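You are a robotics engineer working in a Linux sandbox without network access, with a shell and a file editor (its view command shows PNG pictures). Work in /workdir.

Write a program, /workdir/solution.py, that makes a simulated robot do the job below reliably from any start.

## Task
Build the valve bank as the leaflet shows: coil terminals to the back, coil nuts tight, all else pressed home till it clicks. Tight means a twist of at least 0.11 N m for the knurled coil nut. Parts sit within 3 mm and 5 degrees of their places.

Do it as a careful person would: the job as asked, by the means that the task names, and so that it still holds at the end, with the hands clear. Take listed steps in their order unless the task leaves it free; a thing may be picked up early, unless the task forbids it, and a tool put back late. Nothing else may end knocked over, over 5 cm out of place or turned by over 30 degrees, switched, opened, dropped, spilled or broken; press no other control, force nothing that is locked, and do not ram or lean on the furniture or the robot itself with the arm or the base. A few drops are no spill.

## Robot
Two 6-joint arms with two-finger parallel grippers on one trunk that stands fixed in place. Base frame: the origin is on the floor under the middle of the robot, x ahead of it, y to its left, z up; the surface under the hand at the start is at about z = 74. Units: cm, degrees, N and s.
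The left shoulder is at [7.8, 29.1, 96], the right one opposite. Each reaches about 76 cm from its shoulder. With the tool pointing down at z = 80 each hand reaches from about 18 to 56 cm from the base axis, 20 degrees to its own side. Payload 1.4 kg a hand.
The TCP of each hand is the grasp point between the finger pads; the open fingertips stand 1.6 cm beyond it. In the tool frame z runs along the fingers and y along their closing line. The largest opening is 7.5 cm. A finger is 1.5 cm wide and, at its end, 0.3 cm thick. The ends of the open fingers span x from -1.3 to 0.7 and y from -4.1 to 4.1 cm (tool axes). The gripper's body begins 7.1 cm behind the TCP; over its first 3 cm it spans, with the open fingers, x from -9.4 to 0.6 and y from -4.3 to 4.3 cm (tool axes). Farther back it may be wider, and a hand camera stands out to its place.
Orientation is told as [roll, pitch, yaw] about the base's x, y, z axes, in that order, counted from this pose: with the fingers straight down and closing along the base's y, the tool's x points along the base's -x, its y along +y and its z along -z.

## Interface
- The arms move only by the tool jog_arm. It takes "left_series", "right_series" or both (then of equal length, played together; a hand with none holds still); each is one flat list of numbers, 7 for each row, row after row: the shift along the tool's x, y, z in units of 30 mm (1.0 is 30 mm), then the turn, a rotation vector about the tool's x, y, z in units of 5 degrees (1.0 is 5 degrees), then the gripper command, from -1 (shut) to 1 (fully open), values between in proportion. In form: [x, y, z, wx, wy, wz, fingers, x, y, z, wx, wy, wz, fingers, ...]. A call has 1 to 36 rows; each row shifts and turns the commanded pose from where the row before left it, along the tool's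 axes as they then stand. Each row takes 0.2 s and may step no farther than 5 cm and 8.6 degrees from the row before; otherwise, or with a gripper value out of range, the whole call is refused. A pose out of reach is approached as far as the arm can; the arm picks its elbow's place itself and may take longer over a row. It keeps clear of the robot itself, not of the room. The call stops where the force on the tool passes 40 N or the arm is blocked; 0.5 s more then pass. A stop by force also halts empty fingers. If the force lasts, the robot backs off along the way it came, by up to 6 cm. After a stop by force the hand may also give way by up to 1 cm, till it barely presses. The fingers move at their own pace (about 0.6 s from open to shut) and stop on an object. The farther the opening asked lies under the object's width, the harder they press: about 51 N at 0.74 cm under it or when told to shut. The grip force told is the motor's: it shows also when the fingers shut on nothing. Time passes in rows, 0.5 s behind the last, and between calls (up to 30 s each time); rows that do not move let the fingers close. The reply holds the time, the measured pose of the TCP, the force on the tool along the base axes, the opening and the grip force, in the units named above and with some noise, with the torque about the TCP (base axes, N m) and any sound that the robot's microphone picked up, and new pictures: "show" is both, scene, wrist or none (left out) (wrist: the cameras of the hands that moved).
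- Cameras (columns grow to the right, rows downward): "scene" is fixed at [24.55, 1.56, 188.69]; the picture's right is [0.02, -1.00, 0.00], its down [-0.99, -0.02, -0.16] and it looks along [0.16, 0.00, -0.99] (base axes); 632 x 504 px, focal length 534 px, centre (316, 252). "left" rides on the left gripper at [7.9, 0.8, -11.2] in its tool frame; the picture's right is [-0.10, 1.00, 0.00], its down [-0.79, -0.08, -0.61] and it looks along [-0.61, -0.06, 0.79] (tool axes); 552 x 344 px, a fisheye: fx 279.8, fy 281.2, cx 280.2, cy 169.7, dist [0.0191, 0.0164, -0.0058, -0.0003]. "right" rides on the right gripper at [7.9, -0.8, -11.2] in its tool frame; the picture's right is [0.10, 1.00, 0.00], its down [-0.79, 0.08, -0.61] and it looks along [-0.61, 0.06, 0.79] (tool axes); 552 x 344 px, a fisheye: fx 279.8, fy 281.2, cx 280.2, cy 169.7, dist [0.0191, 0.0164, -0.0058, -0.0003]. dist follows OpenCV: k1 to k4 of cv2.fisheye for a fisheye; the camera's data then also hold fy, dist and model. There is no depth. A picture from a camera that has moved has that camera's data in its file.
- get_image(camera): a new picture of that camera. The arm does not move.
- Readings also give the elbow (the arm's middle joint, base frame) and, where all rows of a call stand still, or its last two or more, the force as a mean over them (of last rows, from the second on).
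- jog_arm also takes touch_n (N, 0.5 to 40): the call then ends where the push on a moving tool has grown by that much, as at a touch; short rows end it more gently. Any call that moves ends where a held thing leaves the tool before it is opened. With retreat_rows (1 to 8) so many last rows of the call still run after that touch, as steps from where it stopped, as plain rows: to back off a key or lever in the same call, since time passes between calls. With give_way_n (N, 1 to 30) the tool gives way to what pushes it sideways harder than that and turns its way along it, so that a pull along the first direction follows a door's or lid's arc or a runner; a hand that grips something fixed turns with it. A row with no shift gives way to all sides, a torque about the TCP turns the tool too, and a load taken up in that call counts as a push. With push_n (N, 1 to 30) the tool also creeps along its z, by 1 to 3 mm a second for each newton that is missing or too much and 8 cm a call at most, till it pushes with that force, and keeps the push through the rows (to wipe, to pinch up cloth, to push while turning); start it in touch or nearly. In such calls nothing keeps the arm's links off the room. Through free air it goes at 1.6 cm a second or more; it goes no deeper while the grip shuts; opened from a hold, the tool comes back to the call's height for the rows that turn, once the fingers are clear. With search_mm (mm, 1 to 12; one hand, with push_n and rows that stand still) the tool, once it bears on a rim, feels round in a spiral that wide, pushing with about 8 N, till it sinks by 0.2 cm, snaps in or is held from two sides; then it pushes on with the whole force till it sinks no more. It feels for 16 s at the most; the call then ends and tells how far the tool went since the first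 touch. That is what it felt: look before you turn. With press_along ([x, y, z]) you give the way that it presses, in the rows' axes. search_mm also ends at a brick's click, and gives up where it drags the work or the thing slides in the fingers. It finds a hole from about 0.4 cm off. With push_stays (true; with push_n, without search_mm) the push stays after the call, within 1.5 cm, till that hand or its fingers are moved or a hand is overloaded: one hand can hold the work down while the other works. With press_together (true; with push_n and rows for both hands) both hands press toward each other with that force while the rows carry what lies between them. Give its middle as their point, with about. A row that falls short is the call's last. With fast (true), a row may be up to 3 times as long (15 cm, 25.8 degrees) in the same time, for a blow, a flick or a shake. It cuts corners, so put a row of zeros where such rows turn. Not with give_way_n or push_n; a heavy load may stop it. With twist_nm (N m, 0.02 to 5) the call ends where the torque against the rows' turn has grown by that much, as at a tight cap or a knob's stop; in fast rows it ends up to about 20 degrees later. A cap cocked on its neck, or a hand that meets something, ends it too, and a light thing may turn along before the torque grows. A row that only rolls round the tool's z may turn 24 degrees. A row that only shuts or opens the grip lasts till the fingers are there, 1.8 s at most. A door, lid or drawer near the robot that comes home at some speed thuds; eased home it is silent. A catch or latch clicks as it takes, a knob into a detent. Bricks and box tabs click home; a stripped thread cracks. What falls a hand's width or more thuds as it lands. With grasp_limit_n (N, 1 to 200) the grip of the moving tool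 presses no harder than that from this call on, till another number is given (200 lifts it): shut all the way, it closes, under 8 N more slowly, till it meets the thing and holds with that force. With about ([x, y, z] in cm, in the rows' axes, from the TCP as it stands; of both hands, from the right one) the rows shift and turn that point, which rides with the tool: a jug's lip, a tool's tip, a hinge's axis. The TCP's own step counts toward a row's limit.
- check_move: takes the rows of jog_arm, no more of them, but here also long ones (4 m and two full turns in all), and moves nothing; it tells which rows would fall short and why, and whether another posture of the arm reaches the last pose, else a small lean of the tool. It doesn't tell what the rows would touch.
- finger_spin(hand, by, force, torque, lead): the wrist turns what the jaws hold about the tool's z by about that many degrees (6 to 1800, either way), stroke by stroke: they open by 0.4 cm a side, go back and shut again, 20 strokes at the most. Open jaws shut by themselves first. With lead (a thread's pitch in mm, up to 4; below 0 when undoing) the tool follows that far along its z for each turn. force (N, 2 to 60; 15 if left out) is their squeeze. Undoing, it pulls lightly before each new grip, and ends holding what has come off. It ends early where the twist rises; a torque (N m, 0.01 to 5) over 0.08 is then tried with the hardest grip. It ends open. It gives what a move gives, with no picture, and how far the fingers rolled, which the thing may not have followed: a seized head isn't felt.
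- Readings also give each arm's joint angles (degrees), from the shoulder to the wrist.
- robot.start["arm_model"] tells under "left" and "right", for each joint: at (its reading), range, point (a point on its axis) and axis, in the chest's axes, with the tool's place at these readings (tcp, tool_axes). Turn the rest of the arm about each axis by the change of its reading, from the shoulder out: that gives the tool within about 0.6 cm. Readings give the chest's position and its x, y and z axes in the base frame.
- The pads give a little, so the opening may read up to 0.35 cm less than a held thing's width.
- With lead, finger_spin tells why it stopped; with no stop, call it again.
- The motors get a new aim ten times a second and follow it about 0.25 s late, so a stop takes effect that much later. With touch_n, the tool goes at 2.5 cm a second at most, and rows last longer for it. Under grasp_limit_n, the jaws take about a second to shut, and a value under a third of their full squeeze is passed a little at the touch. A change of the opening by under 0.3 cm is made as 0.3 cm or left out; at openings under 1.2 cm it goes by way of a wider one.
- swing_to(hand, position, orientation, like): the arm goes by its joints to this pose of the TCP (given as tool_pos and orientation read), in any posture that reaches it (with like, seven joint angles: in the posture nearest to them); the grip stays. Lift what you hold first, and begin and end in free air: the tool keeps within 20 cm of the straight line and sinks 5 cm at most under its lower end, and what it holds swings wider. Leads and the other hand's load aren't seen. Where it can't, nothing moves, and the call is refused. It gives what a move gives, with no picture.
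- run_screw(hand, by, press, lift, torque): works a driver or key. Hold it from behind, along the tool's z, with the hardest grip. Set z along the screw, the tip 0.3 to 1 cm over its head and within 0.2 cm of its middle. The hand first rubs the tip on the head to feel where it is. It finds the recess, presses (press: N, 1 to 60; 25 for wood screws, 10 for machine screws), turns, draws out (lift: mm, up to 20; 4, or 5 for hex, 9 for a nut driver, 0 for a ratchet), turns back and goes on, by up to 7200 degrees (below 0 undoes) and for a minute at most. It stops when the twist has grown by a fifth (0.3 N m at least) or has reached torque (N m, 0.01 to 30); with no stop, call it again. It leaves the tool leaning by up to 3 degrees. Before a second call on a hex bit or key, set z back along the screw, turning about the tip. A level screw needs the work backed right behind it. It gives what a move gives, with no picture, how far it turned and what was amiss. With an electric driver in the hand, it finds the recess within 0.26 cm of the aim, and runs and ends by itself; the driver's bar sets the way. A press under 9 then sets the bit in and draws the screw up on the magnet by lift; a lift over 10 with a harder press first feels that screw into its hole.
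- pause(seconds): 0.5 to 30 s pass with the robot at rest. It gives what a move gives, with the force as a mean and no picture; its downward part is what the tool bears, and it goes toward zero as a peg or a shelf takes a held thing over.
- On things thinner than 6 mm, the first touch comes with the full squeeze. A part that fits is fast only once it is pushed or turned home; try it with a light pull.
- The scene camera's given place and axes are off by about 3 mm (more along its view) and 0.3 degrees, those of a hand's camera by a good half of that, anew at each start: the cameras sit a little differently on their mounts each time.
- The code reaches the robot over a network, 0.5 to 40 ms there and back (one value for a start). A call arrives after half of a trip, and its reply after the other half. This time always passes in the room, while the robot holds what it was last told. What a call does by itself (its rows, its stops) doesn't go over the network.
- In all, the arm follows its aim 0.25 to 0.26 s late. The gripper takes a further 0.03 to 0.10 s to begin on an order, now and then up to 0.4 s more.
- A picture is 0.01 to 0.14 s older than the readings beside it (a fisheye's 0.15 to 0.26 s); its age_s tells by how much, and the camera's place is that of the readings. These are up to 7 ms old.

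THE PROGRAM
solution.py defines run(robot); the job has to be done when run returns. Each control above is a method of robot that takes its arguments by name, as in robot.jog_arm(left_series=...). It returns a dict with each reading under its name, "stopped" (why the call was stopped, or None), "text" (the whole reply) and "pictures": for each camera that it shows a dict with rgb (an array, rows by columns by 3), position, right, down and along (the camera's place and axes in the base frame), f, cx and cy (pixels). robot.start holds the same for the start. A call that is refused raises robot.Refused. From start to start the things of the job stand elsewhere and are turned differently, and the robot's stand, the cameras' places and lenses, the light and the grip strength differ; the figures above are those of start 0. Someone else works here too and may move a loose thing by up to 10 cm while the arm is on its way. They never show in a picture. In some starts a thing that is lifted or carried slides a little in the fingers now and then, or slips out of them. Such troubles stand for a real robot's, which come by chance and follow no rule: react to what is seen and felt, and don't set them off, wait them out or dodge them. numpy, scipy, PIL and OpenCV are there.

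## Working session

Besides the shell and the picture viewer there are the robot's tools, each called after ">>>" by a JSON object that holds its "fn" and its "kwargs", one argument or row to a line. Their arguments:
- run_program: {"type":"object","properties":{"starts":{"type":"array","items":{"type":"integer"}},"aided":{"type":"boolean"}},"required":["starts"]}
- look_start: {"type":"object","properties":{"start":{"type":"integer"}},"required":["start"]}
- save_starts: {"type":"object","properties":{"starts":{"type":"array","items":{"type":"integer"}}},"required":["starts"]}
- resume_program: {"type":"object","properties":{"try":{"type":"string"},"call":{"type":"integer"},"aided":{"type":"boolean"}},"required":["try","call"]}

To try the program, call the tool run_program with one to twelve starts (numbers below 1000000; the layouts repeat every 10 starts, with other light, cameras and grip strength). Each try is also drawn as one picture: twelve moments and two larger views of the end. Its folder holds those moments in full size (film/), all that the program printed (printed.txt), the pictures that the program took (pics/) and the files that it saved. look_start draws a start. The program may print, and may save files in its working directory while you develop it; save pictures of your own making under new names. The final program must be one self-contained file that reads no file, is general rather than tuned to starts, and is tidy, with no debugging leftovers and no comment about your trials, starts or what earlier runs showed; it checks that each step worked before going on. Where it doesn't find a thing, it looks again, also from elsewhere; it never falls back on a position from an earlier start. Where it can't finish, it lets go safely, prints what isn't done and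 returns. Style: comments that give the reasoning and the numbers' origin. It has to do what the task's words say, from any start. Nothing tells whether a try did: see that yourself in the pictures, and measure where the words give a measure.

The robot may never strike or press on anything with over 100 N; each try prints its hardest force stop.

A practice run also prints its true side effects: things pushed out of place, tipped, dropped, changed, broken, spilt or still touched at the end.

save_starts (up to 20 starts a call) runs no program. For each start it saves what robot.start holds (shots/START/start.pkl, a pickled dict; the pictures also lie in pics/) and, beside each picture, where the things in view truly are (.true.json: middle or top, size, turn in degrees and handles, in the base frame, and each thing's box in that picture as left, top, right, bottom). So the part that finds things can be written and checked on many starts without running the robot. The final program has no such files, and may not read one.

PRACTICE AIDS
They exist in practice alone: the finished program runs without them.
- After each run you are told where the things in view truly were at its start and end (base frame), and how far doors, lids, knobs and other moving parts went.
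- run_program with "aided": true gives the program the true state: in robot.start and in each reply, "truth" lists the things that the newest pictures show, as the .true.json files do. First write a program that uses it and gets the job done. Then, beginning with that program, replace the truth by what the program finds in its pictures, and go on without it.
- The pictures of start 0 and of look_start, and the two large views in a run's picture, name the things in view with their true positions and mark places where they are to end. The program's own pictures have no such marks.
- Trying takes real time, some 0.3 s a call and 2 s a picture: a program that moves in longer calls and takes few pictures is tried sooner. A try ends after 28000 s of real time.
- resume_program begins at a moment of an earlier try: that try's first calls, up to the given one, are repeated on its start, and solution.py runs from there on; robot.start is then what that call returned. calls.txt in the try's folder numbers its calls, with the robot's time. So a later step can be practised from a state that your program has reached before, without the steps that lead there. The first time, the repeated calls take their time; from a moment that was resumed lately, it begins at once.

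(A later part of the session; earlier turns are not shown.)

View /workdir/v/m.png

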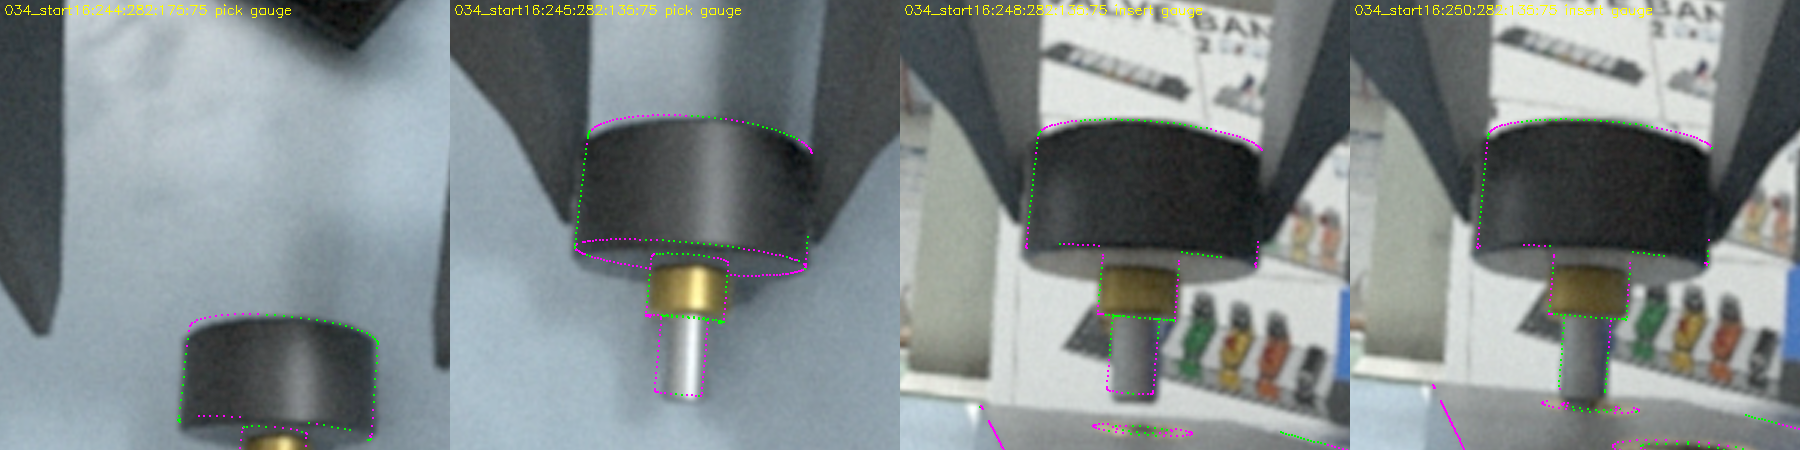

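```bash
cd /workdir; ls; wc -l src/*.py; cat src/a_head.py src/b_shape.py
```

```text
__pycache__
dev
pics
runs
shots
solution.py
src
start0
v
    74 src/a_head.py
   194 src/b_shape.py
   292 src/c_see.py
   394 src/e_arm.py
   148 src/f_room.py
   251 src/g_plan.py
   588 src/h_hand.py
   413 src/i_job.py
  2354 total
"""Builds the valve bank of the leaflet with two soft arms and their hand cameras."""
import contextlib
import functools
import itertools

import cv2
import numpy as np
from scipy import fft, ndimage
from scipy.spatial.transform import Rotation

TABLE = 74.0                      # cm, the bench top (task sheet)
EX, EY, EZ = np.eye(3)


# ---------------------------------------------------------------- poses
# A pose is a 4 x 4 matrix in cm; angles are in degrees. Most helpers take stacks of them.

def turn(vector):
    vector = np.asarray(vector, float)
    flat = Rotation.from_rotvec(np.radians(vector.reshape(-1, 3))).as_matrix()
    return flat.reshape(vector.shape[:-1] + (3, 3))


def turn_of(matrix):
    return np.degrees(Rotation.from_matrix(matrix[..., :3, :3]).as_rotvec())


def pose(rotation=np.eye(3), place=(0, 0, 0)):
    rotation, place = np.asarray(rotation, float), np.asarray(place, float)
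    out = np.zeros(np.broadcast_shapes(rotation.shape[:-2], place.shape[:-1]) + (4, 4))
    out[..., :3, :3], out[..., :3, 3], out[..., 3, 3] = rotation, place, 1
    return out


def shift(*xyz):
    return pose(place=xyz[0] if len(xyz) == 1 else xyz)


def spin(axis, angle):
    return pose(turn(np.multiply.outer(angle, axis)))


def inverse(m):
    back = np.swapaxes(m[..., :3, :3], -1, -2)
    return pose(back, -(back @ m[..., :3, 3:])[..., 0])


def carry(m, points):
    """Points of a pose's own frame, in the outer frame."""
    points = np.asarray(points, float)
    return points @ np.swapaxes(m[..., :3, :3], -1, -2) + (m[..., None, :3, 3] if m.ndim > 2 else m[:3, 3])


def gap(a, b):
    """Shift and turn, in the outer axes, that lead from pose a to pose b."""
    return np.r_[b[:3, 3] - a[:3, 3], turn_of(b[:3, :3] @ a[:3, :3].T)]


def moved(m, step):
    """The pose after such a shift and turn."""
    return pose(turn(step[3:]) @ m[:3, :3], m[:3, 3] + step[:3])


def unit(v):
    return v / np.maximum(np.linalg.norm(v, axis=-1, keepdims=True), 1e-9)


def norm(v):
    return np.linalg.norm(v, axis=-1)


class Snag(Exception):
    """A step did not work out; the caller looks again and tries anew."""



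# ---------------------------------------------------------------- shapes
# Typical RGB of each material beside the bench's, and how much its log brightness varies with light and gloss.
PAINTS = {"bench": (149, 165, 177, 0.2), "black": (52, 53, 54, 0.42), "hole": (28, 28, 28, 0.65),
          "grey": (92, 93, 94, 0.3), "white": (220, 219, 215, 0.25), "cream": (188, 185, 176, 0.33),
          "steel": (150, 151, 152, 0.48), "brass": (132, 111, 58, 0.42), "blue": (60, 95, 162, 0.28),
          "green": (68, 148, 93, 0.28), "yellow": (228, 186, 66, 0.24), "orange": (220, 122, 76, 0.26),
          "red": (160, 55, 52, 0.28), "paper": (172, 171, 168, 0.15)}
PAINT = {name: k for k, name in enumerate(PAINTS)}
COLOUR = np.log(np.array([p[:3] for p in PAINTS.values()], np.float32) + 25)
SIDES = [(0, 1, 2), (4, 6, 5), (0, 4, 1), (2, 3, 6), (0, 2, 4), (1, 5, 3)]
RIMS = np.array([(a, a | bit) for a in range(8) for bit in (1, 2, 4) if not a & bit])


def wedge(paint, *levels):
    """A six-sided block between two rectangles, each given as (x range, y range, z)."""
    return paint, np.array([(x, y, z) for xs, ys, z in levels for y in sorted(ys) for x in sorted(xs)], float)


def box(paint, xs, ys, zs):
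    return wedge(paint, (xs, ys, zs[0]), (xs, ys, zs[1]))


def peg(paint, radius, zs, x=0.0, y=0.0):
    return paint, np.array([x, y, radius, *zs], float)


def both(half):
    return -half, half


class Solid:
    """A rigid shape of blocks and upright cylinders."""

    def __init__(self, *pieces):
        blocks, pegs = [[p for p in pieces if p[1].ndim == n] for n in (2, 1)]
        self.paints = np.array([PAINT[p[0]] for p in blocks + pegs])
        self.corners = np.array([p[1] for p in blocks]).reshape(-1, 8, 3)
        self.pegs = np.array([p[1] for p in pegs]).reshape(-1, 5)
        a, b, c = np.moveaxis(self.corners[:, SIDES], 2, 0)
        self.normals = unit(np.cross(c - a, b - a)).reshape(-1, 3)
        self.offsets = (self.normals * a.reshape(-1, 3)).sum(axis=1)
        self.points = np.vstack([self.outline(np.array([99.0, 0, 0]), 0.25)[0], self.corners.reshape(-1, 3)])
        self.middle = (self.points.min(axis=0) + self.points.max(axis=0)) / 2
        self.radius = norm(self.points - self.middle).max() + 0.05

    def cast(self, eyes, rays):
        """Distance to each ray's first hit (inf for none), the paint there and a number for the face."""
        eyes, rays = np.atleast_2d(eyes), np.where(np.abs(rays) < 1e-7, 1e-7, rays)
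        rate = (rays @ self.normals.T).reshape(len(rays), -1, 6) + 1e-12
        reach = (self.offsets - eyes @ self.normals.T).reshape(len(eyes), -1, 6) / rate
        entry = np.where(rate < 0, reach, -np.inf)
        near, face, far = entry.max(axis=2), entry.argmax(axis=2), np.where(rate > 0, reach, np.inf).min(axis=2)
        off, flat = eyes[:, None, :2] - self.pegs[:, :2], (rays[:, :2] ** 2).sum(axis=1)[:, None]
        along = off[..., 0] * rays[:, :1] + off[..., 1] * rays[:, 1:2]
        square = along ** 2 - flat * ((off ** 2).sum(axis=2) - self.pegs[:, 2] ** 2)
        root = np.sqrt(np.maximum(square, 0))
        low, high = [(self.pegs[:, k] - eyes[:, 2:]) / rays[:, 2:] for k in (3, 4)]
        mantle, lid = np.where(square > 0, (-along - root) / flat, np.inf), np.minimum(low, high)
        near, face = np.hstack([near, np.maximum(mantle, lid)]), np.hstack([face, mantle > lid])
        far = np.hstack([far, np.minimum((root - along) / flat, np.maximum(low, high))])
        near[(near > far) | (near < 0)] = np.inf
        piece, ray = near.argmin(axis=1), np.arange(len(rays))
        return near[ray, piece], self.paints[piece], face[ray, piece]

    def outline(self, eye, step):
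        """Points and directions along all edges, and along the cylinders' contours as seen from the eye."""
        ends, points, ways = [self.corners[:, RIMS].reshape(-1, 2, 3)], [], []
        for x, y, radius, low, high in self.pegs:
            angle = np.linspace(0, 2 * np.pi, max(8, int(2 * np.pi * radius / step)), endpoint=False) + 0.1
            ring = np.column_stack([np.cos(angle), np.sin(angle), 0 * angle])
            for z in (low, high) if high - low > 0.05 else (high,):
                points.append(ring * radius + [x, y, z])
                ways.append(np.cross(EZ, ring))
            spread = np.arccos(radius / max(np.hypot(eye[0] - x, eye[1] - y), radius))
            angles = np.arctan2(eye[1] - y, eye[0] - x) + np.array([spread, -spread])
            ends.append([[(x + radius * np.cos(a), y + radius * np.sin(a), z) for z in (low, high)] for a in angles])
        ends = np.vstack(ends)
        span = ends[:, 1] - ends[:, 0]
        counts = np.where(norm(span) < 0.12, 0, np.maximum(norm(span) // step, 1)).astype(int)
        line = np.repeat(np.arange(len(ends)), counts)
        share = (np.arange(len(line)) - (np.cumsum(counts) - counts)[line] + 0.5) / counts[line]
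        return np.vstack(points + [ends[line, 0] + span[line] * share[:, None]]), np.vstack(ways + [unit(span[line])])


def trace(things, eye, rays):
    """As Solid.cast, for a list of (solid, pose) and rays from one eye; the bench lies behind it all."""
    best, paints, faces = np.full(len(rays), np.inf), np.zeros(len(rays), int), np.full(len(rays), -1)
    for solid, place in things:
        to = carry(place, solid.middle) - eye
        close = np.flatnonzero(to @ to - (rays @ to) ** 2 < solid.radius ** 2)
        for some in np.array_split(close, len(close) // 4000 + 1) if len(close) else []:
            far, paint, face = solid.cast(carry(inverse(place), eye), rays[some] @ place[:3, :3])
            wins = far < best[some]
            best[some[wins]], paints[some[wins]], faces[some[wins]] = far[wins], paint[wins], face[wins]
    return best, paints, faces


# All sizes were measured by fitting these shapes to close-up pictures. Each frame is that of the finished
# bank: x to the back, y to the left, z up from the thing's underside.
DECK, PIN = 3.6, 0.8                                         # the manifold's top and its pins
END_PORTS = [(2.41, -14.78), (-2.35, -14.78), (2.04, 14.98), (-2.72, 14.98)]      # right and left, back and front
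BODY, TUBE, TIP, FRONT_PORT = 2.8, 2.4, 6.0, -2.7            # a valve's top, its tube's place and tip, its port
COIL, NUT = 2.6, 1.2                                         # heights
COLOURS = ["blue", "green", "yellow", "orange", "black"]     # the stations from the left, as the leaflet shows
STATIONS = [9.6, 4.8, 0.0, -4.8, -9.6]


def manifold_shape():
    pieces = [box("white", both(4.54), both(12.32), (0.6, DECK)), box("black", both(5.01), both(19.93), (0.1, 0.6))]
    for side in (1, -1):
        pieces.append(box("grey", both(4.73), (side * 12.32, side * 17.54), (0.6, DECK + 0.02)))
        pieces += [peg("steel", 0.5, (0.6, 0.75), x, side * 18.8) for x in both(3.8)]
    for port in END_PORTS:
        pieces += [peg("brass", 0.82, (DECK, DECK + 0.03), *port), peg("hole", 0.5, (DECK, DECK + 0.035), *port)]
    for paint, y in zip(COLOURS, STATIONS):
        pieces += [peg("black", 0.34, (DECK, DECK + 0.01), x - 0.05, y) for x in (-1, 0, 1)]
        pieces += [peg("steel", 0.4, (DECK, DECK + PIN), -2.34, y), peg("steel", 0.25, (DECK, DECK + 0.66), 2.05, y),
                   box(paint, (-4.55, -3.95), (y - 1.4, y + 1.4), (DECK - 2.21, DECK + 0.01))]
    return Solid(*pieces)


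def valve_shape(paint):
    ports = [peg(ring, radius, (BODY, BODY + rise), x) for x in (FRONT_PORT, -0.8)
             for ring, radius, rise in (("white", 0.67, 0.01), ("hole", 0.39, 0.02))]
    return Solid(box("black", both(3.8), both(1.1), (0, 0.9)), box(paint, both(3.8), both(1.1), (0.9, BODY)),
                 box(paint, (0.47, 1.0), both(1.08), (BODY, 3.1)), peg("steel", 0.39, (BODY, 5.3), TUBE),
                 peg("steel", 0.36, (5.3, TIP), TUBE), *ports)


def turned_shape(*steps):
    """A stack of cylinders, each given as paint, radius and the height of its top."""
    return Solid(*[peg(paint, radius, (low, high)) for (paint, radius, high), low in zip(steps, [0] + [s[2] for s in steps])])


def finger_shape(width):
    """The two wedge fingers at an opening, in the tool's frame."""
    # Place along z, the far edge's x, and the thickness; the camera's side is flat, at x = 0.63.
    levels = [(-6.3, -6.0, 2.4), (-5.11, -4.87, 2.3), (-1.1, -2.52, 0.67), (1.46, -0.63, 0.245)]
    return Solid(*[wedge("black", *[((x, 0.63), (side * width / 2, side * (width / 2 + thick)), z) for z, x, thick in pair])
                   for side in (1, -1) for pair in zip(levels, levels[1:])])


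RAIL = Solid(box("black", (-9.4, 1.2), both(5.0), (-12.0, -6.3)))
LIMB = Solid(peg("black", 8.0, both(7.0)))              # a string of these covers an arm in the scene camera's picture


class Kind:
    """A kind of thing: its shape, its most telling paint, and its poses at rest with its middle over the origin.

    downs are the ways, in its own frame, that may point down; the first few (usual) are the common ones.
    """

    def __init__(self, name, paint, solid, downs=(-EZ,), usual=1, round_=False):
        self.name, self.paint, self.solid, self.usual, self.round = name, paint, solid, usual, round_
        self.bold = solid.radius > 3.5          # big and plain, so that its outline and colour show clearly
        self.downs, self.rests = unit(np.array(downs, float)), []
        for down in self.downs:
            axis = np.cross(EZ, down) if abs(down[2]) < 0.999 else EX
            rest = spin(unit(axis), np.degrees(np.arccos(-down[2])))
            middle, low = carry(rest, solid.middle), carry(rest, solid.points)[:, 2].min()
            self.rests.append(shift(-middle[0], -middle[1], -low) @ rest)

    def rest_of(self, place):
        return int(np.argmax(-self.downs @ place[2, :3]))


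PLATFORM = Kind("platform", "black", Solid(box("black", (-9.0, 16.3), both(44.0), (TABLE, 85.5))))     # the robot's own
MANIFOLD = Kind("manifold", "white", manifold_shape())
RACK = Kind("rack", "white", Solid(box("white", both(4.35), both(7.5), (0, 2.0)),
                                   *[peg("grey", 0.4, (2.0, 2.01), x, y) for x in both(2.68) for y in (-5.25, 0, 5.25)]))
LEAFLET = Kind("leaflet", "paper", Solid(wedge("paper", ((0, 0.4), both(20.8), 0), ((15.0, 15.4), both(20.8), 26.2)),
                                         box("paper", (0, 18.5), both(20.8), (0, 0.2))))
VALVES = [Kind(c + " valve", c, valve_shape(c), [-EZ, EY, -EY, EX, -EX, (-3.2, 0, 5.85)], 3) for c in COLOURS[:4]]
PLATE = Kind("plate", "black", Solid(box("black", both(3.8), both(1.1), (0, 1.78)),
                                     box("white", (-3.45, -2.62), both(0.81), (1.78, 1.79))), [-EZ, EY, -EY, EZ, EX, -EX])
COIL_KIND = Kind("coil", "black", Solid(box("black", both(1.3), both(1.07), (0.03, 2.55)), peg("hole", 0.47, (2.55, 2.56)),
                                        peg("hole", 0.47, (0.02, 0.03)), box("white", (1.3, 2.08), both(0.76), (0.8, 2.54)),
                                        *[box("brass", (2.08, 2.68), (y - 0.05, y + 0.05), (1.35, 1.87)) for y in both(0.4)]),
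                 [-EZ, EY, -EY, EZ, -EX])
NUT_KIND = Kind("nut", "hole", Solid(peg("steel", 0.7, (0, 0.25)), peg("steel", 1.0, (0.25, NUT)),
                                     peg("hole", 0.41, (-0.01, NUT + 0.01))), [-EZ, EX, EZ], round_=True)
STOPPER = Kind("stopper", "red", turned_shape(("steel", 0.25, 1.02), ("red", 0.635, 2.8)), [EX, EZ], round_=True)
# These turn a nut or a stopper over on the spot, so that its collar or stem is on the other side.
OVER = {NUT_KIND: shift(0, 0, NUT) @ spin(EX, 180), STOPPER: shift(0, 0, 1.02 + 2.8) @ spin(EX, 180)}
SILENCER = Kind("silencer", "cream", turned_shape(("steel", 0.39, 1.4), ("blue", 0.88, 1.9), ("cream", 0.88, 4.96)),
                [EX, EZ], round_=True)
NIPPLE = Kind("nipple", "brass", turned_shape(("steel", 0.39, 1.4), ("brass", 0.87, 3.2), ("brass", 0.52, 3.85),
                                              ("brass", 0.36, 4.28), ("brass", 0.48, 5.02)), [EX], round_=True)
GAUGE = Kind("gauge", "white", turned_shape(("steel", 0.39, 1.25), ("brass", 0.65, 2.25), ("black", 1.95, 4.17), ("white", 1.78, 4.18)),
             [-EZ, (2.25, 0, -1.56), EX, EZ], 2, round_=True)
# Big parts are sought first and nuts last, since a bit of a part that is not known yet may pass for a smaller one.
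PARTS = VALVES + [GAUGE, PLATE, COIL_KIND, SILENCER, NIPPLE, STOPPER, NUT_KIND]
```

```bash
cd /workdir; sed -n 1,420p src/h_hand.py
```

```text
# ---------------------------------------------------------------- the hands
LOOSE = spread(0.3, 0.3, 0.02, 0.2, 0.2, 6)             # how far a part at rest may be from where it is thought
SEATED = spread(0.05, 0.05, 0.04, 1.0, 0.5, 0.7)
EXACT = spread(0.01, 0.01, 0.01, 0.03, 0.03, 0.03)
FINGERTIP = np.array([0.2, 0, 1.6])
PITCH = 0.125                                           # cm that a nut sinks in a turn, as the pictures show


def resting(kind, place, level):
    """The pose at rest on this level that is nearest to a measured one."""
    down = -place[2, :3]
    if kind.round:
        place = place @ spin(EZ, np.degrees(np.arctan2(down[1], down[0])))
    rest = kind.rests[kind.rest_of(place)]
    twist = place[:3, :3] @ rest[:3, :3].T
    yaw = np.degrees(np.arctan2(twist[1, 0] - twist[0, 1], twist[0, 0] + twist[1, 1]))
    return shift(*carry(place, kind.solid.middle)[:2], level) @ spin(EZ, yaw) @ rest


def tip_poses(spot, roll=0):
    """Tool poses, by lean and ROUND yaw, whose fingertips reach down to a spot."""
    tools = spin(EZ, ROUND) @ DOWN @ spin(EY, -np.arange(-20.0, 61 if roll else 51, 5))[:, None] @ spin(EZ, roll) @ shift(-FINGERTIP)
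    tools[..., :3, 3] += spot - np.multiply.outer(lowest_tip(tools), EZ)
    return tools


class Hand(Arm):
    """An arm that knows the bench and what it holds."""

    def __init__(self, robot, side):
        super().__init__(robot, side)
        self.bench, self.thing, self.calibrated = None, None, False
        self.held, self.pinch, self.clarity = None, None, 0.0       # the part's pose and gripped point in the tool

    def own_shapes(self):
        """What of the hand and its load can hide things from its camera."""
        load = [(self.thing.kind.solid, self.tool @ self.held)] if self.thing else []
        return [(finger_shape(self.width), self.tool), (RAIL, self.tool)] + load

    def check_load(self):
        if self.thing and self.width < 0.3:
            self.bench.loose.remove(self.thing)
            self.thing = None
            raise Snag("the part slipped out of the fingers")

    def prices(self, space, tools, width, gap_):
        """Space.price for any array of tool poses."""
        flat = tools.reshape(-1, 4, 4)
        return space.price(self, flat, np.full(len(flat), width), np.full(len(flat), gap_)).reshape(tools.shape[:-2])

    # -- going about

    def route(self, goal, opening, margin):
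        """Joint postures up from here, and over and down to a goal posture, as low over the bench as is safe."""
        things = self.bench.things(self.thing) if self.bench else []
        # Whatever someone else may have moved is no higher than a standing valve.
        heights = np.maximum(widened(height_map(things), margin + 0.4) + margin, TABLE + TIP + 0.5)
        points = np.vstack([HAND_BODY, *finger_points(np.eye(4), np.array([self.width, opening or self.width]), 0.0)]
                           + ([carry(self.held, self.thing.kind.solid.points[::5]) + [0, 0, 1]] if self.thing else []))

        def above(q):
            tool = self.true_pose(q)
            ups = shift(np.outer(np.arange(0, 0.99 - min(headroom(heights, carry(tool, points)), 0)), EZ)) @ tool
            column = self.joints_for(ups)[1:]
            return np.vstack([q, column[np.cumprod(self.room(column) > -2).astype(bool)]])

        up, down = above(self.q), above(goal)[::-1]
        over = np.linspace(up[-1], down[0], int(np.abs(down[0] - up[-1]).max() / 4) + 2)
        # Where the straight way in the joints is too low, the shoulder lifts the whole arm over it.
        lifts = np.arange(0, 70, 1.5)
        low = headroom(heights, carry(self.true_pose(over[:, None] - lifts[:, None] * np.eye(6)[1]), points)) < -0.3
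        need = (low * (lifts + 1.5)).max(axis=1)
        over[:, 1] -= np.minimum(np.maximum.accumulate(need), np.maximum.accumulate(need[::-1])[::-1])
        return np.vstack([up[2::2], over[:1]]), np.vstack([over[1:], down[1::2], goal])

    def travel(self, goal, opening=None, margin=1.6):
        """Goes to a tool pose or posture. Friction alone can trip the force stop, so a stop is tried again."""
        goal = goal if goal.ndim == 1 else self.joints_for(goal)
        if self.room(goal) < -5:
            raise Snag("out of reach")
        for tries in range(3):
            up, onward = self.route(goal, opening, margin + tries)
            self.follow(up, 2.0 / (1 + tries))
            if not self.halted:
                self.follow(onward, 3.5 / (1 + tries), grip=None if opening is None else opening / 3.75 - 1)
            self.check_load()
            if not self.halted:
                return
        raise Snag("the arm was stopped on its way")

    def hover(self, tool, height, opening):
        """Goes so high above a tool pose, or as much higher as the opened fingers need to be clear of everything."""
        points = finger_points(shift(0, 0, height) @ tool, np.array([opening]), 0.0)[0]
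        short = -headroom(widened(height_map(self.bench.things()), 0.8) + 0.5, points)
        self.travel(self.raised(tool, height + max(short, 0)), opening)

    def rise(self, height):
        self.follow(self.line(self.raised(self.true_pose(self.q), height)), 1.5 if height > 0 else 0.8, rest=2 * (height < 0))

    def park(self):
        goal = PARK * [self.outward, 1, 1, 1, 1, 1]
        if np.abs(self.q - goal).max() > 6:
            self.travel(goal, margin=3.0)

    def view(self, centre, height, yaw, lean):
        """A picture of a spot from above, turned by yaw from the way that the arm reaches out."""
        facing = np.degrees(np.arctan2(*(centre - self.base)[1::-1]))
        # For a far spot the hand first leans more, up to 35 degrees, and then stays back.
        steps = np.arange(40.0)
        tools = shift(centre + height * EZ) @ spin(EZ, facing + yaw) @ shift(-8, 0, 0) @ DOWN @ spin(EY, -np.minimum(lean + 4 * steps, 35))
        nearer = self.joints_for(shift(np.outer(np.maximum(steps - 6, 0), unit((self.base - centre) * [1, 1, 0]))) @ tools)
        self.travel(nearer[np.argmax((self.room(nearer) > 8) & (nearer[:, 2] > 45))], 7.5, 3.0)
        return self.look()

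    def calibrate(self):
        """Looks at its own fingers and at the manifold from three sides, which fixes most of the arm's unknowns."""
        for height, yaw, lean in ((14, 0, 10), (12, 45, 25), (12, -45, 20)):
            picture = self.view(self.bench.manifold.pose[:3, 3] + [0, 8 * self.outward, 0], height, yaw, lean)
            self.observe(picture, self.own_shapes()[:1], self.own_shapes()[1:], self.tool[:3, 3], 9 * EXACT, carried=True)
            self.calibrated |= self.see_bank(picture)
        if not self.calibrated:
            raise Snag("the hand camera does not find the manifold")

    # -- looking

    def others(self, *but):
        return shapes(self.bench.things(self.thing, *but)) + self.own_shapes()

    def see_bank(self, picture):
        manifold = self.bench.manifold
        # The fit turns about the piece of the manifold that is nearest to the hand.
        centre = carry(manifold.pose, [0, np.clip(carry(inverse(manifold.pose), self.tool[:3, 3])[1], -15, 15), DECK])
        return self.observe(picture, shapes([manifold]), self.others(manifold), centre, EXACT, least=0.45) is not None

    def see_seat(self, picture, step):
        """The motion from where a step's seat should be to where the picture shows it, or None."""
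        seen, hosts = self.see_bank(picture), [host.thing for host in step.hosts]
        fit = hosts and self.observe(picture, shapes(hosts), self.others(*hosts), hosts[0].pose[:3, 3], SEATED)
        return fit.motion if fit else np.eye(4) if seen else None

    def see_fitted(self, picture, step):
        """How far a part lies off its seat (cm and degrees), or None if it is not there."""
        motion = self.see_seat(picture, step)
        if motion is None:
            return None
        # An empty seat mimics up to 0.42 of a nut's outline, and 0.35 of another small part's.
        best = (0.55 if step.kind.bold else 0.45 if step.kind is NUT_KIND else 0.38) + 0.08 * (not step.thing), None
        for high in np.arange(0, min(step.depth, 1.3) + 0.1, 0.4):
            place = motion @ shift(0, 0, high) @ step.seat
            fit = Fit(picture, [(step.kind.solid, place)], self.others(step.thing), place[:3, 3], spread(0.07, 0.07, 0.2, 2, 2, 3), 4, 2)
            if fit.share > best[0] and fit.count > 20:
                best = fit.share, gap(motion @ step.seat if step.hosts else step.seat, fit.motion @ place)
                log('      fitted',step.name,high,fit.share,fit.count,best[1]); self.fits.append(fit) #DEBUG
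        return best[1]

    def see_tilt(self, picture, step, things):
        """Degrees by which a valve and the things on it lean; 0 if they do not show clearly."""
        self.see_bank(picture)
        best = 0.5, 0.0
        for tilt in step.seat @ spin(EX, np.array([0.0, 3, -3])) @ inverse(step.seat):
            group = [(solid, tilt @ place) for solid, place in shapes(things)]
            fit = Fit(picture, group, self.others(*things), step.seat[:3, 3], spread(0.05, 0.05, 0.05, 2, 0.5, 0.7), 4, 3)
            best = max(best, (fit.share, norm(turn_of(fit.motion @ tilt)[:2])))
        say('    tilt',step.name,best[0],best[1],[x[1:] for x in truths(self.reply,things[0].middle,1.5) if 'bank valve' in x[0]]) #DEBUG
        return best[1]

    def see_twist(self, picture, coil, motion):
        """Degrees by which a coil stands turned on its tube; 0 if it does not show clearly."""
        place = motion @ coil.seat
        fit = Fit(picture, [(coil.kind.solid, place)], self.others(coil.thing), place[:3, 3], spread(0.08, 0.08, 0.05, 1, 1, 3), 4, 2)
        return gap(coil.seat, fit.motion @ place)[5] * (fit.share > 0.5)

    def see_loose(self, picture, thing, reach):
        """Finds a part anew within reach of where it was; tells whether it is there."""
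        kind, others = thing.kind, self.others(thing)
        level, starts = underside(kind, thing.pose), [(thing.pose, np.zeros(3), 0.45 if reach else 0.33)]
        finder = Finder(picture, others, self.bench.covers)
        place = finder.identify(thing, reach, level)[0] if reach else None
        if place is not None:
            if kind is STOPPER:
                thing.vague = finder.two_faced(kind, place) and (thing.vague or place[:3, 2] @ thing.pose[:3, 2] < 0.7)
            guess = (carry(place, kind.solid.middle) - thing.middle) * [1, 1, 0]
            log('      find',kind.name,guess,np.argmax(-kind.downs@place[2,:3])) #DEBUG
            # A part that lies about where it was thought serves as a landmark for the arm.
            found = (shift(-guess) @ place, guess, 0.38) if norm(guess) < 1.2 else (place, guess * 1e-6, 0.38)
            # Seen from low down, colours may mislead; then the outline is sought where the part was.
            starts.insert(0, found)
        for place, guess, least in starts:
            fit = self.observe(picture, [(kind.solid, place)], others, carry(place, kind.solid.middle), LOOSE, guess, least=least)
            if fit is not None:
                thing.pose = resting(kind, fit.motion @ place, level)
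                return True
        return False

    def sight(self, picture, thing):
        """As see_loose within 2 cm, with the manifold as a landmark if it is near."""
        if norm(thing.middle - self.bench.manifold.middle) < 25:
            self.see_bank(picture)
        return self.see_loose(picture, thing, 2.0)

    def see_held(self, picture, slack, slides=(0.0, 0.6, 1.2, 1.8, -0.5), may_swing=True):
        """Measures how the part lies in the fingers, also if it has slid or swung; slack is in the bench's axes."""
        self.check_load()
        kind, place, centre = self.thing.kind, self.tool @ self.held, carry(self.tool, self.pinch)
        others, closing = self.others()[:-1], self.tool[:3, 1]
        # Seen end on, a round part shows only its place; a fit would pass off any error in that as a swing.
        may_swing &= not kind.round or abs(place[:3, 2] @ unit(centre - picture.pose[:3, 3])) < 0.9
        # The pads leave it free only to slide along them and to turn about the closing line.
        pads = np.linalg.inv(spread(9, 0.04, 9, 0.5, 20 if may_swing else 0.8, 0.5 if self.width > 1 else 5, axes=self.tool))
        down, best = unit(np.cross(closing, np.cross(closing, EZ))), (0.0, None, 0.0)
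        # As a rule some 0.8 of a valve's or the plate's outline shows, but only 0.55 of a small or shiny part's.
        least = 0.5 if kind.bold else 0.3
        for swing, slide in itertools.product((0, 12, -12, 25, -25) if may_swing else (0,), slides):
            start = pose(turn(swing * closing), centre + slide * down) @ shift(-centre) @ place
            doubt = slack + (spread(0.15, 0.15, 0.3, 4, 4, 4) if swing or slide else 0)
            fit = Fit(picture, [(kind.solid, start)], others, centre, np.linalg.inv(np.linalg.inv(doubt) + pads), 8, 2)
            # A change has to match clearly better than no change.
            merit = fit.share * fit.count / (fit.count + 20) - 0.08 * bool(swing or slide) - 0.005 * abs(swing)
            if merit > best[0]:
                best = merit, fit.motion @ start, fit.share
                log('      held',swing,slide,round(fit.share,2),fit.count,gap(place,best[1])); self.fits.append(fit) #DEBUG
            if best[2] > max(0.78 * self.clarity, least):
                break
        if best[2] > least:
            self.held, self.clarity = inverse(self.tool) @ best[1], max(best[2], 0.5)
        return best[2] > least

    def see_collar(self, picture):
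        """Tells whether a nut's collar, which has to face down, is on the side that was thought; it shows best in the fingers."""
        fits = [Fit(picture, [(NUT_KIND.solid, self.tool @ held)], self.others()[:-1], carry(self.tool, self.pinch),
                    spread(0.15, 0.04, 0.2, 0.5, 3, 0.5, axes=self.tool), 8, 2) for held in (self.held, self.held @ OVER[NUT_KIND])]
        log('      collar',fits[0].share,fits[1].share) #DEBUG
        return fits[1].share < max(fits[0].share + 0.05, 0.4)

    # -- picking up and setting down

    def grasp(self, thing, tool, point, width, gap_):
        """From above the part: goes down round a point of it, looks once more, shuts, and measures the hold.

        Tells whether it holds the part as planned.
        """
        level, offset = underside(thing.kind, thing.pose), inverse(thing.pose) @ tool
        pinch, before = carry(inverse(tool), point), thing.middle
        self.open(width + 2 * gap_)
        self.follow(self.line(self.raised(tool, 3.0)), 2.0)
        if not self.see_loose(self.look(), thing, 0):
            raise Snag("the part is not where it was")
        goal = shift(thing.middle - before) @ tool
        self.poise(self.raised(goal, 3.0), pinch, 0, 0.6, 0.3 * gap_ + 0.05, 3)
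        self.rise(goal[2, 3] + 0.5 - self.tool[2, 3])
        # Where the fingertips come close to the bench, they go on till they touch it, which tells the height best.
        air = finger_points(goal, np.array([width]), gap_, False)[..., 2].min() - level
        touched = air < 0.3
        self.poise(goal, pinch, *((0.5, 0.45) if touched else (0, 0.2)), 0.14, 3)
        if touched:
            self.lower(self.tool[2, 3] - goal[2, 3] + air + 0.8, pinch)
            self.relax()
        low = finger_points(self.tool, np.array([self.width]), 0.0, False)[..., 2].min()
        log('      touch',touched,air,low-level) #DEBUG
        miss = gap(goal, self.tool)
        if miss[2] > 0.6 or norm(miss[:2]) > 0.7:
            log('    landed',miss) #DEBUG
            raise Snag("a finger has landed on something")
        self.shut()
        log('    grasp',thing.kind.name,'width',self.width,width,self.reply[self.side+'_finger_force'],gap(self.tool,goal)) #DEBUG
        # The pads give 0.15 cm at most; the next size of any part is a fifth more or less.
        if not width - 0.3 < self.width < 1.15 * width:
            self.open(max(self.width, width) + 2 * gap_)
            raise Snag("the fingers missed the part")
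        held = inverse(shift(0, 0, level - low if touched and low - level < 0.5 else 0) @ self.tool) @ thing.pose
        # Shutting squares the part to the pads and centres it between them.
        centre, closing = carry(held @ inverse(thing.pose), point + thing.middle - before), (held @ offset)[:3, 1]
        self.thing, self.pinch, self.clarity = thing, centre * [1, 0, 1], 0.5
        self.held = pose(turn(np.degrees(np.cross(closing, EY))), self.pinch) @ shift(-centre) @ held
        picture = self.look()
        # The known height tells the distance along a steep line of sight; a level one tells the height better itself.
        height = (0.04 if touched else 0.15) + 0.3 * (1 + unit(point - picture.pose[:3, 3])[2]) ** 2
        self.see_held(picture, spread(0.3, 0.3, height, 1.5, 1.5, 5), (0.0, 0.35, -0.35), not thing.kind.round)
        if thing.kind is NUT_KIND and not self.see_collar(picture):
            thing.pose = resting(NUT_KIND, self.tool @ self.held @ OVER[NUT_KIND], level)
            self.let_go(gap_)
        return self.thing is not None

    def let_go(self, gap_):
        self.relax()
        self.open(self.width + 0.1 + 2 * gap_)
        self.thing = None

    def set_down(self, place, tool, gap_):
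        """Puts the part on a place, with the hand about at this tool pose."""
        thing = self.thing
        if thing.kind.round:
            roll = inverse(place) @ tool @ self.held
            place = place @ spin(EZ, np.degrees(np.arctan2(roll[1, 0] - roll[0, 1], roll[0, 0] + roll[1, 1])))
        self.travel(self.raised(place @ inverse(self.held), 2.5))
        self.see_held(self.look(), spread(0.08, 0.08, 0.3, 3, 3, 3))
        goal = place @ inverse(self.held)
        if headroom(height_map(self.bench.things(thing)), carry(goal, HAND_BODY)) < 0.1:
            raise Snag("the part has swung in the fingers")
        self.poise(goal, self.pinch, 0.8, 0.6, 0.4, 4)
        self.lower(self.tool[2, 3] - goal[2, 3] + 1.0, self.pinch)
        self.check_load()
        thing.pose = resting(thing.kind, self.tool @ self.held, TABLE)
        self.let_go(gap_)

    def put_away(self):
        """Sets the part down at a free spot, however it lies in the fingers."""
        kind, others = self.thing.kind, self.bench.things(self.thing)
        rests = np.vstack([alike(kind, rest) for rest in kind.rests])
        spots = shift(self.bench.free_spots(self.thing, 6))
        places = spots[:, None, None] @ spin(EZ, ROUND)[:, None] @ rests
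        tools = places @ inverse(self.held)
        # Fingertips that stand out below the part leave it a little way to fall.
        fall = np.maximum(TABLE + 0.1 + np.abs(tools[..., 2, 1]) * (self.width / 2 + 1) - lowest_tip(tools), 0)
        tools[..., 2, 3] += fall
        prices = self.prices(Space(others, TABLE), tools, self.width, 0.7) + 10 * fall + 20 * np.abs(tools[..., 2, 1])
        prices += 8 * (np.arange(len(rests)) >= len(rests) * kind.usual / len(kind.rests))
        best = np.unravel_index(prices.argmin(), prices.shape)
        self.set_down(shift(0, 0, fall[best]) @ places[best], tools[best], 0.7)

    def drag_pose(self, space, thing, way):
        """The price and pose for moving a part along a way with the shut fingers, and how hard they are to bear down."""
        kind, heights, ahead, level = thing.kind, height_map([thing]), unit(way), underside(thing.kind, thing.pose)
        centre, height = np.r_[CORNER + CELL * np.array(ndimage.center_of_mass(heights - TABLE)), level], heights.max() - level
        # The fingers come down behind the part, with their flat edge or either back toward it. Best they lean along
        # the way, as a rake does; leaning across it they get less far, since the wrist gives.
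        leans, rolls = np.arange(-57.5, 58, 5), DOWN @ spin(EZ, np.array([180.0, 90, 270]))
        beside = np.vstack([spin(EX, leans)[:, None] @ rolls, spin(EY, leans[leans > 0])[:, None] @ rolls]).reshape(-1, 4, 4)
        # The tips go down to the bench or, which needs less reach, only 0.45 cm below the part's far edge.
        beside, tips = np.tile(beside, (2, 1, 1)), np.repeat([0.1, height - 0.45], len(beside))
        dearer = 5 * np.abs(beside[:, 1, 2]) + 3 * (tips > 0.1)
        beside = spin(EZ, np.degrees(np.arctan2(ahead[1], ahead[0]))) @ beside
        beside[:, 2, 3] = level + tips - finger_points(beside, np.zeros(len(beside)), 0.0)[..., 2].min(axis=1)
        # Their middle line passes behind the part's middle, at half its height or 0.8 cm.
        along = (level + np.maximum(min(height / 2, 0.8), tips) - beside[:, 2, 3]) / beside[:, 2, 2]
        beside[:, :2, 3] = centre[:2] - along[:, None] * beside[:, :2, 2]
        backs = shift(-np.outer(np.arange(1, 9, 0.2), ahead))[:, None] @ beside
        touch = headroom(widened(heights, 0.4), finger_points(backs.reshape(-1, 4, 4), np.zeros(len(beside) * len(backs)), 0.0)) < 0
        beside = backs[np.argmin(touch.reshape(len(backs), -1), axis=0), np.arange(len(beside))]
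        # A drag by the top needs the least reach, but the tips often slip, and a small part may tip over.
        atop = np.vstack([tip_poses(centre - min(0.35 * kind.solid.radius, 0.6) * ahead, roll) for roll in (0, 60, -60, 90, -90)])
        atop = atop.reshape(-1, 4, 4)
        atop[:, 2, 3] -= headroom(widened(heights, 0.2), finger_points(atop, np.zeros(len(atop)), 0.0))
        tools = np.vstack([beside, atop])
        prices = self.prices(space, np.array([shift(share * way) @ tools for share in np.linspace(0, 1, 5)]), 0.0, 0.0).max(axis=0)
        prices += self.bench.shunned(tools) + np.r_[dearer, np.full(len(atop), 10 if kind is PLATE else 16)]
        return prices.min(), tools[prices.argmin()], 1.5 if prices.argmin() < len(beside) else 6.0

    def drag(self, thing, goal, way, force):
        """Slides a part along a way with the shut fingertips, which bear down with so many N."""
        before = thing.middle
        self.hover(goal, 3.0, 1.5)
        self.see_loose(self.look(), thing, 0)
        goal = shift(thing.middle - before) @ goal
        self.shut()
        self.poise(goal, FINGERTIP, 1.0, 0.5, 0.15, 10)
        self.lower(self.tool[2, 3] - goal[2, 3] + 0.9, FINGERTIP)
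        log('    drag',way,force,gap(goal,self.tool),self.reply[self.side+'_ft_force']) #DEBUG
        self.bench.failed.append(goal)
        self.follow(self.line(shift(way) @ self.true_pose(self.q)), 0.6, push=force, rest=2)
        log('    dragged',gap(goal,self.tool),self.reply[self.side+'_ft_force'],self.halted) #DEBUG
        self.relax()
        self.rise(3.0)

    # -- fitting

    def way_in(self, space, step):
        """The pose, and the gap to open by, at which the part as it is really held is best put on its seat."""
        seats, best = alike(step.kind, step.start), (np.inf, None, None)
        tools = seats @ inverse(self.held)
        # If the fingertips land up to 0.4 cm before the part is home, a push on its top does the rest.
        tools = shift(np.outer(np.clip(step.support + 0.1 - lowest_tip(tools), 0, 0.4), EZ)) @ tools
        for gap_, extra_price in ((0.6, 0), (0.35, 3), (0.15, 8)):
            prices = self.prices(space, tools, self.width, gap_) + extra_price
            prices = np.minimum(swept(prices, step.run), prices + 20)
            if prices.min() < best[0]:
                best = prices.min(), seats[prices.argmin()], gap_
        if best[0] == np.inf:
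            raise Snag("the part sits askew in the fingers")
        return best[1:]

    def offer(self, step, beyond):
        """Lines the part up just above its seat, or so many cm beyond it as the camera looks, and lowers it.

        Gives the seat as last seen and the gap to open by.
        """
        space = Space(self.bench.things(self.thing), step.support, step.lift)
        start, gap_ = self.way_in(space, step)
        entry = shift(0, 0, step.lift)
        hover = self.over(entry @ start @ inverse(self.held), self.held[:3, 3], 2.3)
        if norm(gap(self.tool, hover)[:3]) > 2.5 or norm(gap(self.tool, hover)[3:]) > 10:
            self.travel(hover)
        motion, sure = np.eye(4), False
        for k in range(6):
            picture, before = self.look(), self.held
            seen = self.see_seat(picture, step)
            motion = motion if seen is None else seen
            sure = self.see_held(picture, spread(0.05, 0.05, 0.3, 2, 2, 2)) and (sure or seen is not None)
            if norm(gap(before, self.held) / [1, 1, 1, 15, 15, 15]) > 0.35:
                gap_ = self.way_in(space, step)[1]
            aside = shift(beyond * unit((start[:3, 3] - picture.pose[:3, 3]) * [1, 1, 0]))
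            goal, tip = aside @ entry @ motion @ start @ inverse(self.held), self.held[:3, 3]
            if not self.poise(goal, tip, 0.65, 0.35, 0.07 if k < 2 else 0.1, 10 if step.kind.round else 0.8) and (sure or k):
                break
        if not sure:
            raise Snag("the part or its seat is not in sight")
        log('    entry',k,gap(entry@motion@start,self.tool@self.held)) #DEBUG
        self.lower(self.tool[2, 3] - goal[2, 3] + 1.2, tip)
        self.check_load()
        return motion @ step.seat, gap_

    def arc(self, axis, tool, angles):
        """Joint postures that swing a tool pose round a vertical axis, as far as the arm can follow."""
        path = self.joints_for(shift(axis) @ spin(EZ, angles) @ shift(-axis) @ tool)
        return path[np.cumprod(self.room(path) > -1).astype(bool)]

    def twist(self, axis, angle, **options):
        """Turns what it grips clockwise, by the angle at most; tells how far it got."""
```

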